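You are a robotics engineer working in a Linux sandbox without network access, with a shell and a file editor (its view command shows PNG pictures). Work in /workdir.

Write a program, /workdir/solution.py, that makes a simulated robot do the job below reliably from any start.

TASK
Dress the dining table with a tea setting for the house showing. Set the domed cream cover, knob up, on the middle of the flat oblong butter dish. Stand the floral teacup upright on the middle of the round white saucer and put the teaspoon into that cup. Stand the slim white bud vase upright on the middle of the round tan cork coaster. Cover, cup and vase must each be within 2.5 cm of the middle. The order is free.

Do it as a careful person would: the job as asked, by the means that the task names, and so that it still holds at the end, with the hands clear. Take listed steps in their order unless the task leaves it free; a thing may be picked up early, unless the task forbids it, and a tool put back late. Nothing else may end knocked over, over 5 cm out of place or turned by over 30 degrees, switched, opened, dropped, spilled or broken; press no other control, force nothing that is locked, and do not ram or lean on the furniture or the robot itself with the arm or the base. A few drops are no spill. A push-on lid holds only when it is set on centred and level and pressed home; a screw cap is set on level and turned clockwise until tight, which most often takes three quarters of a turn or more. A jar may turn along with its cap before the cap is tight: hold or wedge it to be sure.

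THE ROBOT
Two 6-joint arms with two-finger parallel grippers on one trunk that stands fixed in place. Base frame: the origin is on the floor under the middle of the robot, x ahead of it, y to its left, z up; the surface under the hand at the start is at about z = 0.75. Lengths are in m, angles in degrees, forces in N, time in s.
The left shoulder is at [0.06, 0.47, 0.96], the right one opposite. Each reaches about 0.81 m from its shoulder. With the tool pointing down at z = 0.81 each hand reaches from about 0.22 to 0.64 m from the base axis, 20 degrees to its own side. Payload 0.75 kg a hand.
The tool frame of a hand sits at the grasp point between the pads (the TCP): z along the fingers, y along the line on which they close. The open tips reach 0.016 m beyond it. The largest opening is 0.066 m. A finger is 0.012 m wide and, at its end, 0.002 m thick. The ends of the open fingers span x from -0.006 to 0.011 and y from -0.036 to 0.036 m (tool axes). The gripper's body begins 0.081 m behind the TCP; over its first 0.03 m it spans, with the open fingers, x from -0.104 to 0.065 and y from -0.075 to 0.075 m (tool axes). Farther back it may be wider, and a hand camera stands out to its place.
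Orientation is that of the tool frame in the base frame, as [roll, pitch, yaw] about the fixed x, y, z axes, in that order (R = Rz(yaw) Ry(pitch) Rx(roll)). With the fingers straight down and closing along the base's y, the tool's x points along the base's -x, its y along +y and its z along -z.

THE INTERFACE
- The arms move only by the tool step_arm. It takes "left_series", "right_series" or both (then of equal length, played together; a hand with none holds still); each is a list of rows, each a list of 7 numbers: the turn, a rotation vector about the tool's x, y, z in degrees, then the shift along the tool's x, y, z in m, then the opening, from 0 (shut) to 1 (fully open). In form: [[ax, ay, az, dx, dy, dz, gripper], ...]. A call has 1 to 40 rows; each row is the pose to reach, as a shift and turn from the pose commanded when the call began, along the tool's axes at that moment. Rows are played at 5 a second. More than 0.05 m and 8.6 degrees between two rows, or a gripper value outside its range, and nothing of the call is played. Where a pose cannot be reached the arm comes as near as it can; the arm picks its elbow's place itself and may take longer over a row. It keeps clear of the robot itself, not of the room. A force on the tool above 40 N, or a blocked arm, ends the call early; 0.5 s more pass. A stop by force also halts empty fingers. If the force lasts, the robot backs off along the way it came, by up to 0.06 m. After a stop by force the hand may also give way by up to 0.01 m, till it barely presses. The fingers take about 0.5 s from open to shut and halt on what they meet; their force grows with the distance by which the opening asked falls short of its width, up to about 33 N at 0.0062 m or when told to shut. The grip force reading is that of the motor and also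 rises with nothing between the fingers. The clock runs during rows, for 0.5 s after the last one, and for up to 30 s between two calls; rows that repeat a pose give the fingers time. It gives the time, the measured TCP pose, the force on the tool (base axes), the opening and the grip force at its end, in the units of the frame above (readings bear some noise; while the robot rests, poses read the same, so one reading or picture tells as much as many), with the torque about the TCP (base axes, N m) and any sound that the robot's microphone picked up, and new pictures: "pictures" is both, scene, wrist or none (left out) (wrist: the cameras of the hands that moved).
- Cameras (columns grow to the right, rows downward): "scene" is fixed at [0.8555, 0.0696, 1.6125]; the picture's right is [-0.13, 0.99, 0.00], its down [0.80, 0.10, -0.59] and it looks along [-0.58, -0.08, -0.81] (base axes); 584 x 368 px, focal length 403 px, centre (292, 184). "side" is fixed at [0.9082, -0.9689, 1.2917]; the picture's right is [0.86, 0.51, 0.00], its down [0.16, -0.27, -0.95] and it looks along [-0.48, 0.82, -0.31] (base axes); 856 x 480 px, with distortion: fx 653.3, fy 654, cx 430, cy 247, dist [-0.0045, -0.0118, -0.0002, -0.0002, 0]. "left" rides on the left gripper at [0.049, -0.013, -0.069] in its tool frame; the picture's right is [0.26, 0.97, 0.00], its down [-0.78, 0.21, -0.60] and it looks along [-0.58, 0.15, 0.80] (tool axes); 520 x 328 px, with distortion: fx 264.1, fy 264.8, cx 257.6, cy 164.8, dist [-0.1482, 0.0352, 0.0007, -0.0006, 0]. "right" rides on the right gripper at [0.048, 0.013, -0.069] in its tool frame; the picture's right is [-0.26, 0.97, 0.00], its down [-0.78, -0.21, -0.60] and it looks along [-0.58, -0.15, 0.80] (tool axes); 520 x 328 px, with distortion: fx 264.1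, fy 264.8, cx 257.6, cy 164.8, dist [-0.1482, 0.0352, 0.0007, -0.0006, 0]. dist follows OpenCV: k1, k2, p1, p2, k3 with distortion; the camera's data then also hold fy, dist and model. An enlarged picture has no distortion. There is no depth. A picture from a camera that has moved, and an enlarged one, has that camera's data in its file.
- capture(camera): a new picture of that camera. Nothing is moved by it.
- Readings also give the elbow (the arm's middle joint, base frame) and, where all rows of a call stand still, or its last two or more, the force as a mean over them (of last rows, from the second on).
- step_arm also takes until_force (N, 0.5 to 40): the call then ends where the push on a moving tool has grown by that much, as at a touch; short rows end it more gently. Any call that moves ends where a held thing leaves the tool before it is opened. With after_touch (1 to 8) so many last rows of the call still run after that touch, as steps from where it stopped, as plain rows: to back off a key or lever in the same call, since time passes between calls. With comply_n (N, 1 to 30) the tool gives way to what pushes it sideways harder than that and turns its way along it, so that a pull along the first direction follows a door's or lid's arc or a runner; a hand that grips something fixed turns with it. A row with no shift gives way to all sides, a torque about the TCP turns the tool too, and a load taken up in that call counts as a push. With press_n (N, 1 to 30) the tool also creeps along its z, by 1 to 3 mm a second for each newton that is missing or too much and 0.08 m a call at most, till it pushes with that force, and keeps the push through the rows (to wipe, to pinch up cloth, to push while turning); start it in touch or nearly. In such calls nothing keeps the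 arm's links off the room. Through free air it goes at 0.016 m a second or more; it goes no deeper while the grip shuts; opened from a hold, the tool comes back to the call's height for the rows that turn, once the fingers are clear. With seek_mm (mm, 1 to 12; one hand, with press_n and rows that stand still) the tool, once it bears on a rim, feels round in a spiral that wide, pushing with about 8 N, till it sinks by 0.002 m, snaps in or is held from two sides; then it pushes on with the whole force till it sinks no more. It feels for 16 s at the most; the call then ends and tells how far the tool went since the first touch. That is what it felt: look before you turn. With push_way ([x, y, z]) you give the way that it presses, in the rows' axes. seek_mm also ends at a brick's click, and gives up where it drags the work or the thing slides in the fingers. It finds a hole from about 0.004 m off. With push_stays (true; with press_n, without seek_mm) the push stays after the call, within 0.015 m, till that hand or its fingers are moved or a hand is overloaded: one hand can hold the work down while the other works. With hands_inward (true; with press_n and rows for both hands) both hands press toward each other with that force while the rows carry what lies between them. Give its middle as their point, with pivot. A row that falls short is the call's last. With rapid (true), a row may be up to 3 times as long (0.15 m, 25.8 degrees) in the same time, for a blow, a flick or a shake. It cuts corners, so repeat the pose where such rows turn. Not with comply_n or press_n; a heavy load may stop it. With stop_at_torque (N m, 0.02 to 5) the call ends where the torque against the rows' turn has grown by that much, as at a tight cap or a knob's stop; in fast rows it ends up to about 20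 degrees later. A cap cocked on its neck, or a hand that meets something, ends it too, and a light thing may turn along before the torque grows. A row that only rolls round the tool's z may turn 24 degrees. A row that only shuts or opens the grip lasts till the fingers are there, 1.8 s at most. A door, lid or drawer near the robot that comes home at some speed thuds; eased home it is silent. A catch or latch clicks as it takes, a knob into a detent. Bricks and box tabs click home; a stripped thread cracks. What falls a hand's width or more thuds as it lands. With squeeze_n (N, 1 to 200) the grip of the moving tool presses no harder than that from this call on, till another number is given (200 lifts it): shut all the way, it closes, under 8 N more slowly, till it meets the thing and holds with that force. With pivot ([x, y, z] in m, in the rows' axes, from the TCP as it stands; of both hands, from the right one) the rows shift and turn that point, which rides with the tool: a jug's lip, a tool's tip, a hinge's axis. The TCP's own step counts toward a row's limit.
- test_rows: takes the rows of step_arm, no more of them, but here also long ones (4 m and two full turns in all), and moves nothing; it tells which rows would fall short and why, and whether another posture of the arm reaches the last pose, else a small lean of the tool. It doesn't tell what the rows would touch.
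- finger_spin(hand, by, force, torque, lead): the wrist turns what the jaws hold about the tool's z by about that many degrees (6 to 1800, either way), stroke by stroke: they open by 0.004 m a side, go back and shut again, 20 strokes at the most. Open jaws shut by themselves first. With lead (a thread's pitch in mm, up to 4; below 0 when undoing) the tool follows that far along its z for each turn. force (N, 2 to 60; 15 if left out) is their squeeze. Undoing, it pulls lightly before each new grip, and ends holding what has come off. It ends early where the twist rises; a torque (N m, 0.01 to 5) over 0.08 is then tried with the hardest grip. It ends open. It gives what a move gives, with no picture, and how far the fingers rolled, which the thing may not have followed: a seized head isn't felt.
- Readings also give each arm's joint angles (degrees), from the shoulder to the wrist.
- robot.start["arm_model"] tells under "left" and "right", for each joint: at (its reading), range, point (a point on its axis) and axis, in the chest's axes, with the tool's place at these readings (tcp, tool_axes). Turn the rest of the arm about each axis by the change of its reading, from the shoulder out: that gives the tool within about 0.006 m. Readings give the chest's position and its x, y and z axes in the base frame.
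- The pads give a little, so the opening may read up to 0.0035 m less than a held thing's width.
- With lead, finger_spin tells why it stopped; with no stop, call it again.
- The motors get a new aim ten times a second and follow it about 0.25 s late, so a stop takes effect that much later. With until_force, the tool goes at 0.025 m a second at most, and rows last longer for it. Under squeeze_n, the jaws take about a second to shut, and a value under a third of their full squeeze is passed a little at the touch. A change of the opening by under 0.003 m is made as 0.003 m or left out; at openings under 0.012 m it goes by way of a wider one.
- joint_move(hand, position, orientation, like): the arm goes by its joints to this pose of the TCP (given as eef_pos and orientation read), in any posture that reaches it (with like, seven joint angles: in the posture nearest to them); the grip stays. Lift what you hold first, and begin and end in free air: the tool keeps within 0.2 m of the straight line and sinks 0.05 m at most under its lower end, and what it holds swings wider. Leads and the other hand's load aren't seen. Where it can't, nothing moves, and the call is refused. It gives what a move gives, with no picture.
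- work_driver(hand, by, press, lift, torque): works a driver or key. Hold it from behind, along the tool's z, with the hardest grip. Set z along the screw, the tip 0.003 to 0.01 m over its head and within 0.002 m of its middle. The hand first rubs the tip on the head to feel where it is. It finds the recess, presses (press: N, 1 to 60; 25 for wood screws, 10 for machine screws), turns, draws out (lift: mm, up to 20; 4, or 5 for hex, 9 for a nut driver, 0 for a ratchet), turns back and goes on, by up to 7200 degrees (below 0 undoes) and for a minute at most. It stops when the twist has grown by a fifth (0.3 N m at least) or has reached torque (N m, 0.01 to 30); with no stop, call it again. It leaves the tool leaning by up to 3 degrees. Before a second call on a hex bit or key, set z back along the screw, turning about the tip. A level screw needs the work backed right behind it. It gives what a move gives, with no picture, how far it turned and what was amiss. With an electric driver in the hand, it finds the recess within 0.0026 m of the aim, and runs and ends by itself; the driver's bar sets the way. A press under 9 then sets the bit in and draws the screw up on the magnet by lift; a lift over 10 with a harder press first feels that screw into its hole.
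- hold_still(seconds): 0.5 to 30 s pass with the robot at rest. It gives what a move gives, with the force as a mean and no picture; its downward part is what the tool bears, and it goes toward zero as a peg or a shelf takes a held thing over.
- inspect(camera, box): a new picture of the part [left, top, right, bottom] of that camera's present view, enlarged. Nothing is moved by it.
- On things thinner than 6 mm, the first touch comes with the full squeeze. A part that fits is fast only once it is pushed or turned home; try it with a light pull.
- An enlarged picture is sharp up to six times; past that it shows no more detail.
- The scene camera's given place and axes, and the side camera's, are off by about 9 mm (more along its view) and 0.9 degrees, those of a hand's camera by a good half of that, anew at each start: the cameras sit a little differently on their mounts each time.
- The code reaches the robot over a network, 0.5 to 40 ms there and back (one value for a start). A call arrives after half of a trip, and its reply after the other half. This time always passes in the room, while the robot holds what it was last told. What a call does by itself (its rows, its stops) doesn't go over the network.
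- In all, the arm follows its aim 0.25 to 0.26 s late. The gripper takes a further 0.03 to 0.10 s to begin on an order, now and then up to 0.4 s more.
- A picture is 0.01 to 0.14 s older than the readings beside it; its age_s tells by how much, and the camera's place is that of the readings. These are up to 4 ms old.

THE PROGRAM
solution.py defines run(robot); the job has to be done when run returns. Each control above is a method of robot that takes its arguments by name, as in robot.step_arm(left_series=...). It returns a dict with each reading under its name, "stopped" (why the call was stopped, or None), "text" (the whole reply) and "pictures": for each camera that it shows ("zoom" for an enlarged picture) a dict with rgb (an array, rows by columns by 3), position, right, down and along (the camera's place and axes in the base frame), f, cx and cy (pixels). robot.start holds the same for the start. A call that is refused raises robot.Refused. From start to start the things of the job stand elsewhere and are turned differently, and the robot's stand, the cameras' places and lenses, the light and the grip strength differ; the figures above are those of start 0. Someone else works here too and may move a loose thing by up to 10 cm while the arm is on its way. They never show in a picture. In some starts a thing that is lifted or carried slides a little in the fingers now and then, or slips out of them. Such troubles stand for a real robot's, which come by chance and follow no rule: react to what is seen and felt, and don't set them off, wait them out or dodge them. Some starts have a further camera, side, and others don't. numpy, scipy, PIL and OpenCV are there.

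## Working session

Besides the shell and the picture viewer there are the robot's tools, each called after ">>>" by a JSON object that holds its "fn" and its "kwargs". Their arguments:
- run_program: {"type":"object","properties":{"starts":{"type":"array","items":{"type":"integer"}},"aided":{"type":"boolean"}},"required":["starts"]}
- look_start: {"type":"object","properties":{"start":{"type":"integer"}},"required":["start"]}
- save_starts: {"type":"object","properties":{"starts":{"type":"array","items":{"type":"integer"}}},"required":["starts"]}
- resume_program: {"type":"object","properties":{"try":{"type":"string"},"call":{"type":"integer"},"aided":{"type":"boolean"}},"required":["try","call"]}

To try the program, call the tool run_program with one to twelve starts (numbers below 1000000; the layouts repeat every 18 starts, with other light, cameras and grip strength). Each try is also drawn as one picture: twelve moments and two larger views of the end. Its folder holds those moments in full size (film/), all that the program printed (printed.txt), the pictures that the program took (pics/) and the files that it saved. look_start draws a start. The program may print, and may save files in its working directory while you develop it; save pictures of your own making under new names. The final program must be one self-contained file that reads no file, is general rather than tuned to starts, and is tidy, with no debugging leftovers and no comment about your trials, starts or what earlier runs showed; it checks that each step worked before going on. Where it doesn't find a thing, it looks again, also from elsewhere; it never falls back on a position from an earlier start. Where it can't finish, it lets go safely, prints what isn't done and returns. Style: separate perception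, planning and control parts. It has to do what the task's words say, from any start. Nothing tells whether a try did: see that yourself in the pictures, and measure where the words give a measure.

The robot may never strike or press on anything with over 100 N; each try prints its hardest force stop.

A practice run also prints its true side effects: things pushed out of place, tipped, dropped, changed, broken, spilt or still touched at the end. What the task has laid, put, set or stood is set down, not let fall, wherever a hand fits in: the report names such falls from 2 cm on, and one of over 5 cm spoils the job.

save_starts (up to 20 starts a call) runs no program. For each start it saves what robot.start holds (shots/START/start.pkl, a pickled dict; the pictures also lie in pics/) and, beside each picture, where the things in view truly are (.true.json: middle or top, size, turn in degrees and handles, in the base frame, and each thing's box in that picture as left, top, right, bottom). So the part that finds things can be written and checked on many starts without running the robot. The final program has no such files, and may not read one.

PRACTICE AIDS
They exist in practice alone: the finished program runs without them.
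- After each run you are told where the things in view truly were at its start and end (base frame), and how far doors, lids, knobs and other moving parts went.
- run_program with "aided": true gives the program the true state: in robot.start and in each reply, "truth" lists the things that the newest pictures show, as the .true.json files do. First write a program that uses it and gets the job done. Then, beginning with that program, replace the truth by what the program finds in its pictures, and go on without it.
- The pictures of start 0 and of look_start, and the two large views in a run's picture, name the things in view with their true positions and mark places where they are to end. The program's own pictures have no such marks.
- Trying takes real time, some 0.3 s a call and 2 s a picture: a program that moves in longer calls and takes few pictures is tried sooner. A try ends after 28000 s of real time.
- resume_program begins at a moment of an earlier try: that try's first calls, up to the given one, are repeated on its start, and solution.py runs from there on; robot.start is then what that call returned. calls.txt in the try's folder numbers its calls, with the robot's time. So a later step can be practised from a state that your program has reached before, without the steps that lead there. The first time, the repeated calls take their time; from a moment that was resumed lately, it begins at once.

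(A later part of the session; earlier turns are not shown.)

```bash
cd /workdir && cat src/20_perception.py
```

```text
# ======================================================================================
# Perception: outlines against edges
# ======================================================================================

EDGE_NOISE = 2.0         # pixels; large, since neighbouring points of an outline err alike
SPOT = 0.12              # the side of a square of the table that is searched in one go


class Belief:
    """A pose whose twist from the prior is Gaussian. A fit changes pose and covariance.

    doubt is the prior's covariance, or its six standard deviations.
    """

    def __init__(self, pose, doubt=np.ones(6)):
        self.pose = self.prior = pose
        self.covariance = self.doubt = np.diag(doubt ** 2) if doubt.ndim == 1 else doubt
        self.weight = np.linalg.inv(self.doubt)


def camera_pose(picture):
    axes = np.c_[picture["right"], picture["down"], picture["along"]]
    return frame(picture["position"], Rotation.from_matrix(axes).as_matrix())


class View:
    """A picture without distortion, with its camera at carrier.pose @ mount.

    Its screens may stand in front of the things. Each is a solid, its pose on the carrier and a margin.
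    Its change, if it has one, is the contrast with an earlier picture of the same fixed camera.
    """

    def __init__(self, picture, carrier, mount=np.eye(4)):
        self.carrier, self.mount, self.screens, self.change = carrier, mount, [], None
        self.focal, self.centre = picture["f"], np.array([picture["cx"], picture["cy"]]) - 0.5
        rgb = picture["rgb"]
        valid = np.ones(rgb.shape[:2], np.uint8)
        if picture.get("dist") is not None:
            border = np.array([40, 20])
            lens = self._matrix(picture.get("fy", self.focal))
            self.centre = self.centre + border
            size = tuple(int(n) for n in np.array(rgb.shape[1::-1]) + 2 * border)
            maps = cv2.initUndistortRectifyMap(lens, np.asarray(picture["dist"], float), None,
                                               self._matrix(self.focal), size, cv2.CV_32FC1)
            valid = cv2.remap(valid, *maps, cv2.INTER_NEAREST)
            rgb = cv2.remap(rgb, *maps, cv2.INTER_CUBIC, borderMode=cv2.BORDER_REPLICATE)
        self.valid = cv2.erode(valid, np.ones((7, 7), np.uint8), borderValue=0)
        self.image = cv2.GaussianBlur(rgb.astype(np.float32), (0, 0), 0.8)
        self._directions, self._contrasts = {}, {}

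    def _matrix(self, focal_y):
        return np.array([[self.focal, 0, self.centre[0]], [0, focal_y, self.centre[1]], [0, 0, 1]])

    @property
    def pose(self):
        return self.carrier.pose @ self.mount

    def screened(self, bodies, margin):
        self.screens = self.screens + [(solid, inverse(self.carrier.pose) @ pose, margin) for solid, pose in bodies]
        return self

    def project(self, local):
        """Pixels of points that are given in the camera's frame."""
        return self.centre.astype(local.dtype) + self.focal * local[..., :2] / np.maximum(local[..., 2:], 0.005)

    def pixels(self, points):
        return self.project(carry(inverse(self.pose), points))

    def pixel_size(self, point):
        return max(carry(inverse(self.pose), point)[2], 0.05) / self.focal

    def shows(self, points, others=()):
        """For each point, whether it is in the picture and neither the robot nor other bodies hide it."""
        seen = sample(self.valid, self.pixels(points)[None], cv2.INTER_NEAREST)[0] > 0
        screens = [(solid, self.carrier.pose @ pose, margin) for solid, pose, margin in self.screens]
        eye = self.pose[:3, 3]
        for solid, pose, margin in screens + [(solid, pose, 0.002) for solid, pose in others]:
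            if seen.any():
                back = inverse(pose)
                seen[seen] = ~solid.hides(carry(back, eye), carry(back, points[seen]), margin)
        return seen

    def without(self, poses):
        """A mask of the picture without these things, their shadows and the screens."""
        mask = self.valid.copy()
        bodies = [(solid, pose, 0.012) for name in poses for solid, pose in bodies_of(name, poses[name])]
        for solid, pose, margin in bodies + [(solid, self.carrier.pose @ pose, 0) for solid, pose, _ in self.screens]:
            corners = carry(pose, solid.corners)
            if carry(inverse(self.pose), corners)[:, 2].max() > 0.01:
                points = np.vstack([corners, corners - margin * UP])
                hull = cv2.convexHull(np.clip(self.pixels(points), -9999, 9999).astype(np.int32))
                cv2.fillConvexPoly(mask, hull, 0)
                cv2.polylines(mask, [hull], True, 0, int(margin / self.pixel_size(pose[:3, 3])) + 3)
        return mask

    def directions(self, blur):
        """Per pixel: the edge's direction as a doubled angle, and the direction of growing brightness.

        Both are normalised, so that faint and strong edges count nearly alike and grain hardly at all.
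        """
        if blur not in self._directions:
            dx, dy = (cv2.Sobel(self.image, cv2.CV_32F, *order, scale=1 / 8) for order in ((1, 0), (0, 1)))
            energy = (dx * dx + dy * dy).mean(2) + 2.5 ** 2
            maps = np.dstack([(dx * dx - dy * dy).mean(2) / energy, (2 * dx * dy).mean(2) / energy,
                              dx.mean(2) / np.sqrt(energy), dy.mean(2) / np.sqrt(energy)])
            self._directions[blur] = cv2.GaussianBlur(maps * self.valid[..., None], (0, 0), blur)
        return self._directions[blur]

    def contrast_with(self, ground):
        """Per pixel, from 0 to 1: how far its colour stands out from that in another image."""
        gap = (length(self.image - ground) / (length(ground) + 100)) ** 2
        return cv2.GaussianBlur(gap / (gap + 0.1 ** 2) * self.valid, (0, 0), 0.7)

    def contrast(self, pixel_size):
        """The contrast of each pixel with the few centimetres around it."""
        window = int(np.clip(0.003 / pixel_size, 1, 8)) * 16 + 1
        if window not in self._contrasts:
            ground = cv2.medianBlur(np.clip(self.image, 0, 255).astype(np.uint8), window)
            self._contrasts[window] = self.contrast_with(ground.astype(np.float32))
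        return self._contrasts[window]


def sample(image, pixels, method=cv2.INTER_LINEAR):
    if not pixels.size:
        return np.zeros(pixels.shape[:2] + image.shape[2:], image.dtype)
    return cv2.remap(image, np.clip(pixels, -9, 9999).astype(np.float32), None, method)


def depth_inside(polygon, pixels):
    """How far the pixels lie inside a convex polygon."""
    sides = np.roll(polygon, -1, 0) - polygon
    inward = np.c_[-sides[:, 1], sides[:, 0]] / (length(sides)[:, None] + 1e-12)
    return (pixels @ inward.T - np.sum(polygon * inward, 1) + 1e3 * (length(sides) < 1e-6)).min(1)


class Outline:
    """Points of a shape that make edges in a view, with their normals in the picture.

    The normals point away from the bright side, where that is known.
    """

    def __init__(self, shape, pose, view, count=100):
        local = inverse(view.pose) @ pose
        loops = []
        for corners in [solid.corners for solid in shape.solids] + shape.rims:
            pixels = view.project(carry(local, corners))
            order = cv2.convexHull(pixels.astype(np.float32), returnPoints=False)[:, 0]
            loops.append((corners[order], pixels[order]))
        whole = cv2.convexHull(np.vstack([polygon for _, polygon in loops]).astype(np.float32))
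        self.step = np.clip(cv2.arcLength(whole, True) / count, 2.0, 1000 / count)
        points, normals, owners = [], [], []
        for index, (corners, polygon) in enumerate(loops):
            sides = np.roll(polygon, -1, 0) - polygon
            lengths = length(sides) + 1e-9
            ends = np.cumsum(lengths)
            along = np.arange(self.step / 2, ends[-1], self.step)
            side = np.searchsorted(ends, along)
            share = 1 - (ends[side] - along) / lengths[side]
            points.append(corners[side] + share[:, None] * (np.roll(corners, -1, 0) - corners)[side])
            normals.append(np.c_[sides[side, 1], -sides[side, 0]] / lengths[side, None])
            owners.append(np.full(len(side), index))
        self.points, self.normals, owners = np.vstack(points), np.vstack(normals), np.concatenate(owners)
        mouth = len(shape.solids)
        self.normals[owners > mouth] *= -1
        self.bright = (owners != mouth) & (shape.tone == "white")
        beside = view.project(carry(local, self.points)) + 0.5 * self.normals
        outer = carry(local, self.points)[:, 2] > 0.02
        for index in range(mouth):
            outer &= (owners >= mouth) | (owners == index) | (depth_inside(loops[index][1], beside) < 0)
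        if len(loops) > mouth + 1:
            wall = 0.004 / view.pixel_size(pose[:3, 3])
            outer &= (owners <= mouth) | (depth_inside(loops[mouth][1], beside) > wall)
        self.total = np.clip(outer.sum(), 1, 1.5 * count)
        self.keep(outer)

    def keep(self, mask):
        self.points, self.normals, self.bright = self.points[mask], self.normals[mask], self.bright[mask]
        return self

    def agreement(self, view, pixels, blur):
        """How well each row of pixels, one row for each trial pose, runs along edges."""
        x, y = self.normals.T
        doubled, brighter = 1 - 0.5 * self.bright, -0.5 * self.bright
        wanted = np.c_[doubled * (x * x - y * y), doubled * 2 * x * y, brighter * x, brighter * y]
        found = sample(view.directions(blur), pixels)
        return found.reshape(len(pixels), -1) @ wanted.astype(np.float32).ravel()

    def nearest_edges(self, view, pixels, slack):
        """For each point, the offset along its normal to the likeliest edge, and that edge's weight."""
        offsets = around(3 * slack + 2, 0.5)
        lines = pixels[:, None] + offsets[:, None] * self.normals[:, None]
        tangents = np.c_[-self.normals[:, 1], self.normals[:, 0]][:, None]
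        colours = sum(sample(view.image, lines + side * tangents) for side in (-1, 0, 1)) / 3
        fall = colours[:, :-2] - colours[:, 2:]
        strength = length(fall) / np.sqrt(3) * np.where(self.bright[:, None] & (fall.sum(2) < 0), 0.4, 1)
        before, here, after = strength[:, :-2], strength[:, 1:-1], strength[:, 2:]
        peak, offsets = (here > before) & (here >= after), offsets[2:-2]
        best = (peak * np.sqrt(here) * np.exp(-0.5 * (offsets / (1.5 * slack)) ** 2)).argmax(1)
        before, here, after, peak = (a[np.arange(len(best)), best] for a in (before, here, after, peak))
        between = 0.25 * np.clip((before - after) / np.minimum(before - 2 * here + after, -1e-6), -1, 1)
        return offsets[best] + between, peak * here ** 2 / (here ** 2 + 16)


def upright_bodies(poses, but=None):
    """The bodies of the things that are tall enough to hide others."""
    return [body for name, pose in poses.items() if name != but and not SHAPES[name].flat
            for body in bodies_of(name, pose)]


def seen_outline(view, name, poses, count=100):
    """The part of a thing's outline that the view shows, among the other things at their poses."""
    outline = Outline(SHAPES[name], poses[name], view, count)
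    outline.keep(view.shows(carry(poses[name], outline.points), upright_bodies(poses, name)))
    for other in ("dish", "saucer"):   # white before white has no bright side
        if other != name and other in poses and outline.bright.any():
            hull = cv2.convexHull(view.pixels(carry(poses[other], SHAPES[other].corners)).astype(np.float32))[:, 0]
            outline.bright &= depth_inside(hull, view.pixels(carry(poses[name], outline.points))) < 0
    return outline


def leap(belief, matches, blurs=(6, 4, 2.5, 1.5), loads=()):
    """Move a belief to the best of many poses drawn from it, where it is too far off to be adjusted.

    loads are the beliefs of the things that would move along with it.
    """
    random, pairs = np.random.default_rng(0), [pair for pair in matches() if len(pair[2].points)]
    best, start, reach = np.zeros((1, 6)), belief.pose, 1.4
    for blur in blurs:
        twists = best[random.integers(len(best), size=2500)]
        twists[50:] += reach * random.standard_normal((len(twists) - 50, 6)) @ np.linalg.cholesky(belief.doubt).T
        poses = np.tile(start, (len(twists), 1, 1))
        poses[:, :3, :3] = Rotation.from_rotvec(twists[:, 3:]).as_matrix() @ start[:3, :3]
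        poses[:, :3, 3] += twists[:, :3]
        scores = -0.2 * np.sum(twists @ belief.weight * twists, 1)
        for view, owner, outline in pairs:
            if owner is belief or owner in loads:
                local = inverse(view.pose) @ poses @ (inverse(start) @ owner.pose)
            else:
                local = inverse(view.mount) @ np.linalg.inv(poses) @ owner.pose
            local = local.astype(np.float32)
            points = outline.points.astype(np.float32) @ local[:, :3, :3].swapaxes(1, 2) + local[:, None, :3, 3]
            scores += outline.agreement(view, view.project(points), blur)
        best, reach = twists[np.argsort(-scores)[:60]], 0.3 * reach
    belief.pose = nudged(start, best[0])


def adjust(free, matches, slacks):
    """Move the free beliefs till outlines lie on edges.

    matches() lists (view, belief, outline). slacks are the pixel errors expected, one for each round.
    """
    size = 6 * len(free)
    slots = {belief: np.arange(6) + 6 * index for index, belief in enumerate(free)}
    unused = np.arange(6) + size
    for slack in slacks:
        normal, pull = np.zeros((size + 6, size + 6)), np.zeros(size + 6)
        for belief, slot in slots.items():
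            normal[np.ix_(slot, slot)] += belief.weight
            pull[slot] -= belief.weight @ difference(belief.pose, belief.prior)
        for view, belief, outline in matches():
            if len(outline.points) < 4:
                continue
            points = carry(belief.pose, outline.points)
            local = carry(inverse(view.pose), points)
            offsets, weights = outline.nearest_edges(view, view.project(local), slack)
            weights = weights / (1 + (offsets / slack) ** 2) ** 1.5 / EDGE_NOISE ** 2
            slope = np.c_[outline.normals, -np.sum(outline.normals * local[:, :2], 1) / local[:, 2]]
            slope = (slope * view.focal / local[:, 2:]) @ view.pose[:3, :3].T
            jacobian = np.c_[slope, np.cross(points - belief.pose[:3, 3], slope),
                             -slope, -np.cross(points - view.carrier.pose[:3, 3], slope)]
            slot = np.r_[slots.get(belief, unused), slots.get(view.carrier, unused)]
            normal[np.ix_(slot, slot)] += jacobian.T @ (jacobian * weights[:, None])
            pull[slot] += jacobian.T @ (weights * offsets)
        covariance = np.linalg.inv(normal[:size, :size])
        step = covariance @ pull[:size]
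        for belief, slot in slots.items():
            belief.pose = nudged(belief.pose, step[slot])
            belief.covariance = covariance[np.ix_(slot, slot)]


def matcher(views, beliefs, others):
    """The matches of the things that have beliefs; the other things only hide them."""
    def matches():
        poses = {**others, **{name: belief.pose for name, belief in beliefs.items()}}
        return [(view, belief, seen_outline(view, name, poses)) for view in views for name, belief in beliefs.items()]
    return matches


def true_mount(picture, mount, opening):
    """Where a hand camera truly sits, from the fingers in its picture."""
    belief = Belief(mount, spread(0.005, 0.25))
    view, tips = View(picture, belief), [Belief(pose) for pose in finger_poses(opening)]

    def matches():
        outlines = [Outline(FINGER_TIP, tip.pose, view) for tip in tips]
        return [(view, tip, outline.keep(outline.points[:, 2] > -0.028)) for tip, outline in zip(tips, outlines)]
    leap(belief, matches, (2.5, 1.5, 1, 1))
    adjust([belief], matches, (3, 3, 2, 2, 1.5, 1.5, 1))
    return belief.pose


def evidence(view, name, poses):
    """The share of a thing's outline that the view shows, and the share of that which lies on edges."""
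    outline = seen_outline(view, name, poses)
    if len(outline.points) < 8:
        return 0.0, 0.0
    pixels = view.pixels(carry(poses[name], outline.points))
    slack = np.clip(0.0008 / view.pixel_size(poses[name][:3, 3]), 0.7, 3.0)
    lines = pixels[:, None] + np.linspace(-slack, slack, 5)[:, None] * outline.normals[:, None]
    x, y = outline.normals.T[:, :, None]
    found = sample(view.directions(0.5), lines)
    along = (found[..., 0] * (x * x - y * y) + found[..., 1] * 2 * x * y).max(1)
    offsets, weights = outline.nearest_edges(view, pixels, 2.0 * slack)
    on_edge = np.clip(along / 0.6, 0, 1) * np.where(weights > 0, np.exp(-0.5 * (offsets / (2 * slack)) ** 2), 0)
    return min(1.0, len(outline.points) / outline.total), float(on_edge.mean())


def support(views, name, poses):
    """The same over several views: the sum of the shares shown, and the mean share on edges."""
    shown, on_edges = np.transpose([evidence(view, name, poses) for view in views])
    return shown.sum(), shown @ on_edges / max(shown.sum(), 1e-6)


def seen_from_close(views, name, poses):
    return any(view.pixel_size(poses[name][:3, 3]) < 0.0016 and evidence(view, name, poses)[0] > 0.15 for view in views)


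def slid_lengthwise(views, name, poses):
    """The best pose along a thin thing's own length, where its edges hardly guide an adjustment."""
    def score(shift):
        return support(views, name, {**poses, name: poses[name] @ frame((shift, 0, 0))})[1] - abs(shift)
    return poses[name] @ frame((max(around(0.016, 0.002), key=score), 0, 0))


def crowding(view, name, poses):
    """The share of a thing's picture that other things take up too."""
    free = view.without({other: pose for other, pose in poses.items() if other != name})
    return 1 - sample(free, view.pixels(carry(poses[name], SHAPES[name].skin))[None], cv2.INTER_NEAREST).mean()


def within_outline(view, image, name, poses):
    """Samples of an image of the view's size, from where it shows the thing."""
    skin = SHAPES[name].skin
    points = carry(poses[name], 0.8 * skin + 0.2 * skin.mean(0))
    return sample(image, view.pixels(points[view.shows(points, upright_bodies(poses, name))])[None])[0]


def tone_match(view, name, poses):
    """How well the colour within the outline suits the thing, up to 1; lenient, since cameras have colour casts."""
    colours = within_outline(view, view.image, name, poses)
    if SHAPES[name].tone == "dark or shiny" or len(colours) < 20:
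        return 1.0
    red, _, blue = np.median(colours, 0)
    warmth = (red - blue) / (red + 10)
    if SHAPES[name].tone == "tan":
        return np.interp(warmth, (0.0, 0.14), (0.7, 1))
    return np.interp(warmth, (0.16, 0.36), (1, 0.7))


def novelty(view, name, poses):
    """How much the view has changed within the thing's outline, from 0 to 1."""
    changes = [] if view.change is None else within_outline(view, view.change, name, poses)
    return np.mean(changes) if len(changes) else 0.0


def spoon_score(view, contrast, pose, moves):
    """For each move of the spoon, how much its bowl and its stem stand out, against what lies around them."""
    def mean(xs, ys, z):
        local = carry(inverse(view.pose) @ pose, grid(xs, ys, [z]) / 1000).astype(np.float32)
        return sample(contrast, view.project(local + moves)).mean(1)
    bowl = mean((32, 42, 52, 62), (-7, 0, 7), 8) - mean((35, 47, 60), (-25, 25), 4)
    stem = (mean((-66, -56, -46, -36), [0], 2) + mean((-25, -12, 0, 12), [0], 8)) / 2
    stem -= mean((-60, -35, -10, 10), (-15, 15), 2)
    beyond = mean((-105, -95, -85, 85, 95, 105), (-3, 3), 2)
    return bowl + stem - 0.5 * abs(bowl - stem) - beyond


def search(view, name, rest, spots, others, keep=4):
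    """The best poses for a thing that lies as rest says, at any yaw near any of the spots."""
    shape = SHAPES[name]
    period = shape.period if tilt_of(rest) < 1 else 360
    yaws = np.arange(0, period, 30 if name == "cup" else 8) if period else [0]
    screens, to_camera, trials = upright_bodies(others), inverse(view.pose), []
    unclaimed = view.without(others if name == "spoon" else {})
    for x, y in spots:
        size = view.pixel_size((x, y, TABLE_Z))
        blur = 1.5 if size > 0.0012 else 3.0
        step = max(0.003, 1.5 * blur * size)
        shifts = grid(around(SPOT / 2, step), around(SPOT / 2, step), [0])
        shifts = shifts[view.shows(shifts + (x, y, TABLE_Z + shape.height / 2), screens) | shape.flat]
        if not view.shows(shifts + (x, y, TABLE_Z + shape.height / 2)).any():
            continue
        moves = (shifts @ to_camera[:3, :3].T).astype(np.float32)[:, None]
        contrast = view.contrast(size) * unclaimed if name == "spoon" and view.change is None else view.change
        for yaw in yaws:
            pose = standing(x, y, yaw) @ rest
            outline = Outline(shape, pose, view, 50)
            if len(outline.points):
                local = carry(to_camera @ pose, outline.points).astype(np.float32)
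                scores = outline.agreement(view, view.project(local + moves), blur) / outline.total
                if name == "spoon":
                    scores = scores + spoon_score(view, contrast, pose, moves)
                trials.append((scores.max(), shifted(pose, shifts[scores.argmax()])))
    best = []
    for _, pose in sorted(trials, key=lambda trial: -trial[0]):
        if len(best) < keep and all(length(pose[:3, 3] - other[:3, 3]) > 0.025 or
                                    abs(wrapped(yaw_of(pose) - yaw_of(other), period or 1)) > 25 for other in best):
            best.append(pose)
    return best
```

```bash
cd /workdir && cat src/30_kinematics.py src/35_planning.py
```

```text
# ======================================================================================
# Kinematics
# ======================================================================================

TOOL_IN_LINK = np.array([[0, 0, 1], [0, 1, 0], [-1, 0, 0]], float)
JOINT_LOW = np.radians([-150, 9, 8, -165, 12, -168])
JOINT_HIGH = np.radians([150, 150, 150, 165, 120, 168])


def about(axis, angles):
    """Rotation matrices about one axis (0, 1 or 2) for an array of angles in radians."""
    first, second = (axis + 1) % 3, (axis + 2) % 3
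    matrices = np.zeros(np.shape(angles) + (3, 3))
    matrices[..., axis, axis] = 1
    matrices[..., first, first] = matrices[..., second, second] = np.cos(angles)
    matrices[..., second, first], matrices[..., first, second] = np.sin(angles), -np.sin(angles)
    return matrices


class Arm:
    """Joints, in radians: heading, elevation, elbow bend, forearm roll, wrist pitch, tool roll."""

    def __init__(self, start, side):
        model = start["arm_model"][side]
        shoulder, elbow, wrist = (np.array(model["point"][joint]) for joint in (1, 3, 5))
        self.shoulder = np.array(start["chest position"]) + shoulder @ np.array(start["chest axes"])
        self.upper, self.fore, self.hand = length([elbow - shoulder, wrist - elbow, model["tcp"] - wrist])

    def links(self, joints):
        """The poses of upper arm, forearm and tool."""
        heading, elevation, bend, roll, pitch, twist = joints
        upper = frame(self.shoulder, about(2, heading) @ about(1, -elevation))
        fore = upper @ frame((self.upper, 0, 0), about(1, bend))
        wrist = fore @ frame((self.fore, 0, 0), about(0, roll) @ about(1, pitch) @ about(0, twist))
        return upper, fore, wrist @ frame((self.hand, 0, 0), TOOL_IN_LINK)

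    def tool(self, joints):
        return self.links(joints)[2]

    def wrist_offset(self, tools):
        return tools[..., :3, 3] - self.hand * tools[..., :3, 2] - self.shoulder

    def spare_reach(self, tools):
        return self.upper + self.fore - length(self.wrist_offset(tools))

    def joints(self, tools):
        """The joints, elbow up, for one tool pose or an array of them."""
        x, y, z = np.moveaxis(self.wrist_offset(tools), -1, 0)
        cosine = (x * x + y * y + z * z - self.upper ** 2 - self.fore ** 2) / (2 * self.upper * self.fore)
        heading, bend = np.arctan2(y, x), np.arccos(np.clip(cosine, -1, 1))
        elevation = np.arctan2(z, np.hypot(x, y)) + np.arctan2(self.fore * np.sin(bend),
                                                               self.upper + self.fore * np.cos(bend))
        wrist = about(1, elevation - bend) @ about(2, -heading) @ tools[..., :3, :3] @ TOOL_IN_LINK.T
        return np.stack([heading, elevation, bend, np.arctan2(wrist[..., 1, 0], -wrist[..., 2, 0]),
                         np.arccos(np.clip(wrist[..., 0, 0], -1, 1)),
                         np.arctan2(wrist[..., 0, 1], wrist[..., 0, 2])], -1)
# ======================================================================================
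# Planning
# ======================================================================================

OPENINGS = {"cover": 0.052, "vase": 0.066, "cup": 0.036, "spoon": 0.032}    # of the fingers on the way in and out
# Things are carried low, so that one that slips comes to no harm, yet so that it would drop clear of the fingers.
CARRY_HEIGHTS = {"cover": 0.025, "vase": 0.04, "cup": 0.03, "spoon": 0.02}  # of the lowest point over the table
RISES = (0, 0.012, 0.025, 0.045, 0.075, 0.11, 0.15)                         # by which they may pass over others
OVER_CUP = 0.095
HOVER_Z = TABLE_Z + 0.185              # a hand whose lowest point is here passes over everything
MARGINS = (0.025, 0.012)               # kept from other things; the first that gives a plan is taken
# Settings of the planner, tried in this order.
EASY = ((15, 15, False), (7, 15, False), (7, 12, False))
EFFORTS = EASY + ((7, 7, False), (7, 7, True), (3, 3, True))
TOLERANCE = 0.018                      # from the middle: what the task allows, less the error of the measurement
NEAR = 0.055                           # the length of the last, straight part of the way to a grasp


def tool_at(point, depth, azimuth, tilt, roll=0):
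    """A tool that leans from the vertical and has the point between its pads, at the depth along its z."""
    rotation = turn("yxz", (180 - tilt, roll, azimuth))
    return frame(point - rotation @ (PAD_X, 0, depth), rotation)


def rim_grasp(bearing, side, tilt):
    """One finger in the cup and one outside, leaning so that the inner one lies along the wall."""
    return tool_at(turn("z", bearing) @ (0.0412, 0, 0.046), 0.014, bearing + 90 * side, tilt, 10 * side)


def stem_grasps(point, tilts, rolls):
    """The fingertips on either side of a point of the spoon's stem and a little below it, whichever face is up."""
    grasps = []
    for rest, azimuth, tilt, roll in itertools.product(RESTS["spoon"], (0, 180), tilts, rolls):
        x, y, z = carry(rest, point)
        tips = (x, y, max(z - 0.007, 0.005 * np.sin(np.radians(abs(tilt)))))
        grasps.append(inverse(rest) @ tool_at(tips, TIP_Z, azimuth, tilt, roll))
    return grasps


def axis_grasps(height, tilts):
    return [tool_at((0, 0, height), 0.005, azimuth, tilt) for azimuth in range(0, 360, 15) for tilt in tilts]


# Tool poses in the frame of each thing. The awkward ones are for things that have fallen or lie far out.
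GRASPS = {
    "cover": axis_grasps(0.067, (0, 15, 30, 40, 50, 57)),
    "vase": axis_grasps(0.126, (0, 15, 30, 45, 60)),
    "cup": [rim_grasp(bearing, side, tilt)
            for bearing in range(60, 301, 15) for side in (1, -1) for tilt in (-15, 0, 15, 30)],
    "spoon": stem_grasps((-0.030, 0, 0.004), range(-30, 41, 10), [0]),
}
AWKWARD_GRASPS = {
    "cover": [],
    "vase": axis_grasps(0.065, (-135, -115, -90, -65, 50, 65, 90, 115, 135)),
    "cup": [rim_grasp(bearing, side, 42) for bearing in range(60, 301, 15) for side in (1, -1)],
    "spoon": stem_grasps((-0.030, 0, 0.004), range(-45, 46, 15), (-25, -13, 0, 13, 25)) +
             stem_grasps((-0.052, 0, 0.001), (-25, 0, 25), (-15, 0, 15)),
}


def seats(name, poses):
    """The poses in which a thing is where the task wants it; a handle counts a little toward its middle."""
    base = poses[BASES[name]]
    if name == "spoon":
        return np.array([base @ spoon_in_cup(azimuth, roll) for azimuth in range(0, 360, 15) for roll in (0, 180)])
    yaws = yaw_of(base) + np.arange(0, 360, SHAPES[name].period if name == "cover" else 15)
    return np.array([standing(*base[:2, 3], yaw, TABLE_Z + FLOORS[BASES[name]]) @ frame(-0.25 * SHAPES[name].middle)
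                     for yaw in yaws])


def is_stopover(name, goal):
    """Seats lie higher than the bare table."""
    return lowest(name, goal) < TABLE_Z + 0.003


def backed_off(tool, distance):
    """The tool drawn back, halfway between its own axis and straight up."""
    way = UP - tool[:3, 2]
    return shifted(tool, distance * way / length(way))


def within_reach(hand, tool):
    """The pose, drawn toward the shoulder at its height if it is too far for the arm."""
    for _ in range(12):
        if hand.joints_for(tool)[0][2] > np.radians(32) and hand.arm.spare_reach(tool) > 0:
            break
        inward = -hand.arm.wrist_offset(tool) * (1, 1, 0)
        tool = shifted(tool, 0.008 * inward / length(inward))
    return tool


def bottom(bodies):
    return min(carry(pose, solid.corners)[:, 2].min() for solid, pose in bodies)


def room_below(tool, opening, poses):
    """How far the fingers are over the table, or over a flat thing."""
    points = np.vstack([carry(tool @ finger, FINGER_TIP.skin) for finger in finger_poses(opening)])
    return (points[:, 2] - floor_under(points, poses, 0.003)).min()


def opening_for(name, tool, poses):
    """How far the fingers open for a grasp; less for the spoon where it lies close to a rim."""
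    cramped = name == "spoon" and room_below(tool, OPENINGS[name], poses) < -0.003
    return 0.018 if cramped else OPENINGS[name]


def way_out(name, pose, poses):
    """The shift along the table that frees a thing which may reach under the rim of the dish or the saucer."""
    points, shift = carry(pose, SHAPES[name].corners), np.zeros(3)
    for base in [base for base in ("dish", "saucer") if base in poses and SHAPES[name].flat]:
        depths = inset(points, carry(poses[base], SHAPES[base].corners))
        if -0.006 < depths.max() < 0.02:
            away = (points[depths.argmax()] - poses[base][:3, 3]) * (1, 1, 0)
            shift += (depths.max() + 0.008) * away / length(away)
    return shift


def hover_over(hand, tool):
    """A pose over everything, from which the hand's camera has the grasp in view."""
    near = backed_off(tool, NEAR)
    rise = max(0.0, HOVER_Z - bottom(gripper(near, FULL_OPENING)))
    way = -tool[:3, 2] * (1, 1, 0) + max(-tool[2, 2], 0.7) * UP
    return within_reach(hand, shifted(near, rise * way / way[2]))


def raised(hand, tool, name, grip, height):
    return within_reach(hand, shifted(tool, (TABLE_Z + height - lowest(name, tool @ grip)) * UP))


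def least_height(name, pose, poses):
    """The height at which a thing is carried here if nothing is in its way; a spoon comes out of the cup."""
    over_cup = name == "spoon" and "cup" in poses and length((carry(pose, SPOON_BOWL) - poses["cup"][:3, 3])[:2]) < 0.04
    return OVER_CUP if over_cup else CARRY_HEIGHTS[name]


def strain(hand, tools, reserve):
    """How awkward the tool poses are; infinite where the arm has less than the reserve, in degrees, left.

    A nearly straight elbow counts most: there the joints' friction reads as a force that stops the arm.
    """
    joints, within = hand.joints_for(tools)
    _, elevation, bend, roll, pitch, twist = np.moveaxis(np.degrees(joints), -1, 0)
    tilt = np.degrees(np.arccos(np.clip(-tools[..., 2, 2], -1, 1)))
    cost = (tilt / 35) ** 2 + (np.maximum(50 - bend, 0) / 13) ** 2 + (np.maximum(35 - pitch, 0) / 12) ** 2
    cost += (np.maximum(38 - bend, 0) / 3) ** 2 + (roll / 100) ** 2 + (twist / 150) ** 4
    spare = (joints > JOINT_LOW + np.radians(reserve) * np.array([1, 0.3, 2, 1, 0.5, 1])).all(-1)
    return np.where(within & spare & (joints < JOINT_HIGH - np.radians(reserve)).all(-1), cost, np.inf)


def repeats(hand, tools):
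    """How often the hand has already tried to grasp at about these tool poses."""
    return sum((length(tools[:, :3, 3] - tried[:3, 3]) < 0.015) &
               (np.sum(tools[:, :3, :3] * tried[:3, :3], (1, 2)) > 1 + 2 * np.cos(np.radians(20)))
               for tried in hand.tried)


class Room:
    """The things that a hand and its load must keep clear of."""

    def __init__(self, poses, without=()):
        self.points = np.vstack([np.zeros((0, 3))] + [carry(pose, SHAPES[name].skin)
                                                      for name, pose in poses.items() if name not in without])

    def clears(self, bodies, margin):
        return all(solid.gap(carry(inverse(pose), self.points), margin) >= margin for solid, pose in bodies)


class Planner:
    """Plans among the things as they rest now, or as they would if some were moved.

    take_reserve, put_reserve: the degrees that the joints keep from their limits at either end of a transfer.
    awkward: whether the awkward grasps may be used.
    """

    def __init__(self, scene, take_reserve=2, put_reserve=2, awkward=True, moved=None):
        self.scene, self.take_reserve, self.put_reserve, self.awkward = scene, take_reserve, put_reserve, awkward
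        self.poses = {**scene.poses, **(moved or {})}

    def room_around(self, name):
        """A thing that has gone missing may well be where it was."""
        return Room({**self.scene.unseen, **self.poses}, [name, *riders(name, self.poses)])

    def hand_fits(self, hand, name, pose, grasp, margin):
        """Whether the open hand can come to and go from a grasp of the thing at this pose."""
        others = Room({**self.poses, **placed(name, pose, riders(name, self.poses))}, [name, *FLOORS])
        itself, tool = Room({name: pose}), pose @ grasp
        near = backed_off(tool, NEAR)
        tools = [tool, backed_off(tool, NEAR / 2), near] + line(near, hover_over(hand, tool))[1::2]
        joints, within = hand.joints_for(tools)
        if not within.all() or abs(np.diff(joints, axis=0)).max() > 0.6:
            return False
        opening = opening_for(name, tool, self.poses)
        if room_below(tool, opening, self.poses) < -0.003 or not others.clears(fingers(tool, 0), 0.3 * margin):
            return False
        for step, at in zip(tools, joints):
            body = [(solid, step) for solid in HAND_BODY + [HAND_CAMERA]] + [(ARM_LINK, hand.arm.links(at)[1])]
            if not (bottom(body) > TABLE_Z + 0.025 and others.clears(body, margin) and itself.clears(body, 0.007)
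                    and others.clears(fingers(step, opening), 0.3 * margin)):
                return False
        return True

    def free_height(self, hand, name, grip, tool, room, margin):
        """The least height at which the hand can hold the thing over this place."""
        for height in least_height(name, tool @ grip, self.poses) + np.array(RISES):
            there = raised(hand, tool, name, grip, height)
            if room.clears(bodies_of(name, there @ grip) + gripper(there, 0.03), margin):
                return height
        return np.inf

    def carry_paths(self, hand, name, grip, start, end, margin):
        """Paths of the tool that carry a thing from start to just over end, rising only where they must."""
        def reachable(tools):
            joints, within = hand.joints_for(tools)
            return within.all() and abs(np.diff(joints, axis=0)).max() < 0.6

        room = self.room_around(name)
        sideways = np.cross(UP, end[:3, 3] - start[:3, 3]) / max(apart(start, end), 1e-6)
        for bow, turns in itertools.product((0, 0.05, -0.05, 0.1, -0.1), (0, 1, -1)):
            course = [start] + line(start, end, turns)
            steps = np.arange(len(course))
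            course = [shifted(tool, bow * sideways * np.sin(np.pi * step / steps[-1]))
                      for step, tool in zip(steps, course)]
            if not reachable([raised(hand, tool, name, grip, 0.06) for tool in course]):
                continue
            needs = np.array([self.free_height(hand, name, grip, tool, room,
                                               min(margin, 0.004 + 0.15 * min(apart(tool, start), apart(tool, end))))
                              for tool in course])
            needs[-1] = max(needs[-1], lowest(name, end @ grip) - TABLE_Z + 0.025)
            if np.isfinite(needs).all():
                heights = (needs - 0.015 * np.maximum(abs(steps[:, None] - steps) - 1, 0)).max(1)
                path = [raised(hand, tool, name, grip, height) for tool, height in zip(course, heights)]
                path = line(start, path[0]) + path[1:]
                if reachable(path):
                    yield path

    def risk(self, name, poses):
        """What a slip may do on the way through the poses: more from high up, onto a dish or near the table's edge."""
        total = 0.0
        for pose in poses:
            corners = carry(pose, SHAPES[name].corners)
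            total += corners[:, 2].min() - TABLE_Z + 2 * (floor_under(corners, self.poses).max() - TABLE_Z)
            total += max(0.0, 0.05 - inset(carry(pose, SHAPES[name].weight), self.scene.table_points))
        return total

    def safest_path(self, hand, goal):
        """The path with the least risk that takes the held thing to just over the goal, else one over everything."""
        name, grip, end = hand.held, hand.grip, goal @ inverse(hand.grip)
        for margin in MARGINS:
            paths = list(self.carry_paths(hand, name, grip, hand.pose, end, margin))
            if paths:
                return min(paths, key=lambda path: self.risk(name, path @ grip))
        first, last = (raised(hand, tool, name, grip, HOVER_Z - TABLE_Z) for tool in (hand.pose, end))
        return line(hand.pose, first) + line(first, last)

    def transfer(self, name, start, goals, grasps):
        """The easiest way to take a thing from start to one of the goals: hand, grasp and goal.

        grasps maps each hand to the grasps that it may use. start is None for a thing that is held.
        """
        options, tall = [], Room(self.poses, [name, *riders(name, self.poses), *FLOORS, BASES[name]])
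        goals = goals[[tall.clears(bodies_of(name, goal), 0.003) for goal in goals]]
        for hand, choice in grasps.items():
            costs = strain(hand, goals[:, None] @ choice, self.put_reserve)
            if start is not None:
                costs = costs + strain(hand, start @ choice, self.take_reserve) + 1.5 * repeats(hand, start @ choice)
            facing = (hand.pose if start is None else start @ choice)[..., :3, 1]
            costs = costs + 0.2 * (1 - np.sum((goals[:, None] @ choice)[..., :3, 1] * facing, -1))
            options += [(costs[goal, grasp], hand, grasp, goal) for goal, grasp in np.argwhere(np.isfinite(costs))]
        options.sort(key=lambda option: option[0])
        for margin, worse_by in zip(MARGINS, (2, 10 if self.awkward else 4)):
            takes, paths_tried = {}, 0
            for _, hand, index, goal in [option for option in options if option[0] < options[0][0] + worse_by]:
                grasp, goal = grasps[hand][index], goals[goal]
                if (hand, index) not in takes:
                    takes[hand, index] = start is None or self.hand_fits(hand, name, start, grasp, margin)
                if takes[hand, index] and self.hand_fits(hand, name, goal, grasp, margin):
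                    tool = hand.pose if start is None else start @ grasp
                    if any(self.carry_paths(hand, name, inverse(grasp), tool, goal @ grasp, margin)):
                        return hand, grasp, goal
                    paths_tried += 1
                    if paths_tried > 5:
                        break
        return None

    def all_grasps(self, name):
        grasps = np.array(GRASPS[name] + AWKWARD_GRASPS[name] * self.awkward)
        return {hand: grasps for hand in self.scene.hands.values()}

    def possible_grasps(self, name):
        """The grasps with which each hand can take the thing where it rests."""
        pose = self.poses[name]
        reachable = {hand: choice[np.isfinite(strain(hand, pose @ choice, self.take_reserve))]
                     for hand, choice in self.all_grasps(name).items()}
        return {hand: choice[[self.hand_fits(hand, name, pose, grasp, MARGINS[-1]) for grasp in choice]]
                for hand, choice in reachable.items()}

    def has_room(self, name, place, margin):
        """Whether the thing, with all that is under and over it, is clear of the others."""
        return (inset(self.room_around(name).points, carry(place, SHAPES[name].corners)) < -margin).all()

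    def places(self, name, pose):
        """Poses all over the table: the right way up and, if the thing is not, also as it lies."""
        spots = grid(np.arange(0.2, 0.8, 0.025), np.arange(-0.5, 0.5, 0.025))
        spots = spots[inset(spots, self.scene.table_points) > 0.6 * SHAPES[name].radius]
        turns = [(yaw, RESTS[name][0]) for yaw in range(0, SHAPES[name].period or 1, 30)]
        turns += [(yaw, rest) for yaw in range(0, 360, 30) for rest in RESTS[name][1:] if tilt_of(pose) > 45]
        return np.reshape([standing(x, y, yaw) @ rest for x, y in spots for yaw, rest in turns], (-1, 4, 4))

    def stopovers(self, name, start, grasps, places):
        """Those of the places that are free and from which a hand can take the thing to its seat, the best first."""
        def costs(hand, choice, at_other_end):
            useful = np.isfinite(at_other_end)
            both = strain(hand, places[:, None] @ choice[useful], self.put_reserve) + at_other_end[useful]
            return both.min(1, initial=np.inf)

        goals, any_grasp = seats(name, self.poses), self.all_grasps(name)
        there = [costs(hand, choice, np.zeros(1) if start is None else strain(hand, start @ choice, self.take_reserve))
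                 for hand, choice in grasps.items()]
        onward = [costs(hand, choice, strain(hand, goals[:, None] @ choice, self.put_reserve).min(0))
                  for hand, choice in any_grasp.items()]
        total = np.min(there, 0) + np.min(onward, 0)
        order = [index for index in np.argsort(total) if np.isfinite(total[index])]
        for margin in MARGINS:
            free = (places[index] for index in order if self.has_room(name, places[index], margin))
            for place in itertools.islice(free, 0, 30, 3):
                if self.transfer(name, place, goals, any_grasp):
                    yield place

    def to_stopover(self, name, start, grasps, places):
        legs = (self.transfer(name, start, place[None], grasps)
                for place in self.stopovers(name, start, grasps, places))
        return next(filter(None, legs), None)

    def plan(self, name):
        """A transfer of a resting thing to its seat, or else to a stopover."""
        start = self.poses[name]
        return (self.transfer(name, start, seats(name, self.poses), self.all_grasps(name)) or
                self.to_stopover(name, start, self.possible_grasps(name), self.places(name, start)))

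    def goal_of_held(self, hand, intended):
        """Where the held thing is to go: to the stopover that was intended, if it was one and is still free."""
        name, grasps = hand.held, {hand: inverse(hand.grip)[None]}
        stopover = is_stopover(name, intended) and self.has_room(name, intended, 0.005)
        leg = self.transfer(name, None, intended[None], grasps) if stopover else None
        if not leg and BASES[name] in self.poses:
            leg = (self.transfer(name, None, seats(name, self.poses), grasps) or
                   self.to_stopover(name, None, grasps, self.places(name, hand.pose @ hand.grip)))
        return leg[2] if leg else None

    def aside(self, name, spot, distance):
        """A transfer that takes a thing at least this far from a spot."""
        places = self.places(name, self.poses[name])
        places = places[length(places[:, :2, 3] - spot[:2, 3]) > distance]
        return self.to_stopover(name, self.poses[name], self.possible_grasps(name), places)


def is_done(name, poses):
    if name not in poses or BASES[name] not in poses:
        return False
    pose, base = poses[name], poses[BASES[name]]
    if name == "spoon":
        return in_cup(pose, poses)
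    askew = name == "cover" and abs(wrapped(yaw_of(pose) - yaw_of(base), 180)) > 15
    off = max(apart(pose, base), apart(pose @ frame(SHAPES[name].middle), base))
    return off < TOLERANCE and tilt_of(pose) < 8 and not askew


class Agenda:
    """Chooses the next step: a thing with the hand, grasp and goal for it."""

    def __init__(self, scene):
        self.scene, self.order = scene, list(BASES)
        self.tries, self.rooms_made = dict.fromkeys(BASES, 0), dict.fromkeys(BASES, 0)

    def open_steps(self):
        return [name for name in self.order if not is_done(name, self.scene.poses)]

    def advance(self):
        """A step that brings a thing to its place, or nearer to it.

        Things that were often tried wait, as does the spoon for the cup, and so do hard steps: they may get easier.
        """
        def rank(trial):
            name, effort = trial
            waits = 2 if name == "spoon" and "cup" in names else effort not in EASY
            return self.tries[name] // 3, 0 if self.rooms_made[name] else waits

        names = [name for name in self.open_steps() if {name, BASES[name]} <= set(self.scene.poses)]
        for name, effort in sorted(itertools.product(names, EFFORTS), key=rank):
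            plan = Planner(self.scene, *effort).plan(name)
            if plan:
                self.tries[name] += 1
                return name, *plan
        return None

    def make_room(self):
        """A step that takes away what blocks a thing, or may hide one that was dropped. That thing then goes first."""
        poses, dropped = self.scene.poses, self.scene.dropped
        for name in self.open_steps():
            spot = poses.get(name, dropped.get(name))
            if spot is None or BASES[name] not in poses or self.rooms_made[name] >= (2 if name in poses else 1):
                continue
            near = [other for other in BASES if other in poses and BASES[other] in poses and other != name
                    and not SHAPES[other].flat and apart(poses[other], spot) < SHAPES[other].radius + 0.1]
            near.sort(key=lambda other: apart(poses[other], spot))
            for other, effort, distance in itertools.product(near, (EFFORTS[0], EFFORTS[-1]), (0.2, 0.14)):
                plan = Planner(self.scene, *effort).aside(other, spot, distance)
                if plan and (name not in poses or Planner(self.scene, *EFFORTS[-1], moved={other: plan[2]}).plan(name)):
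                    self.order.sort(key=lambda first: first != name)
                    self.tries[name], self.rooms_made[name] = 0, self.rooms_made[name] + 1
                    return other, *plan
        return None
```

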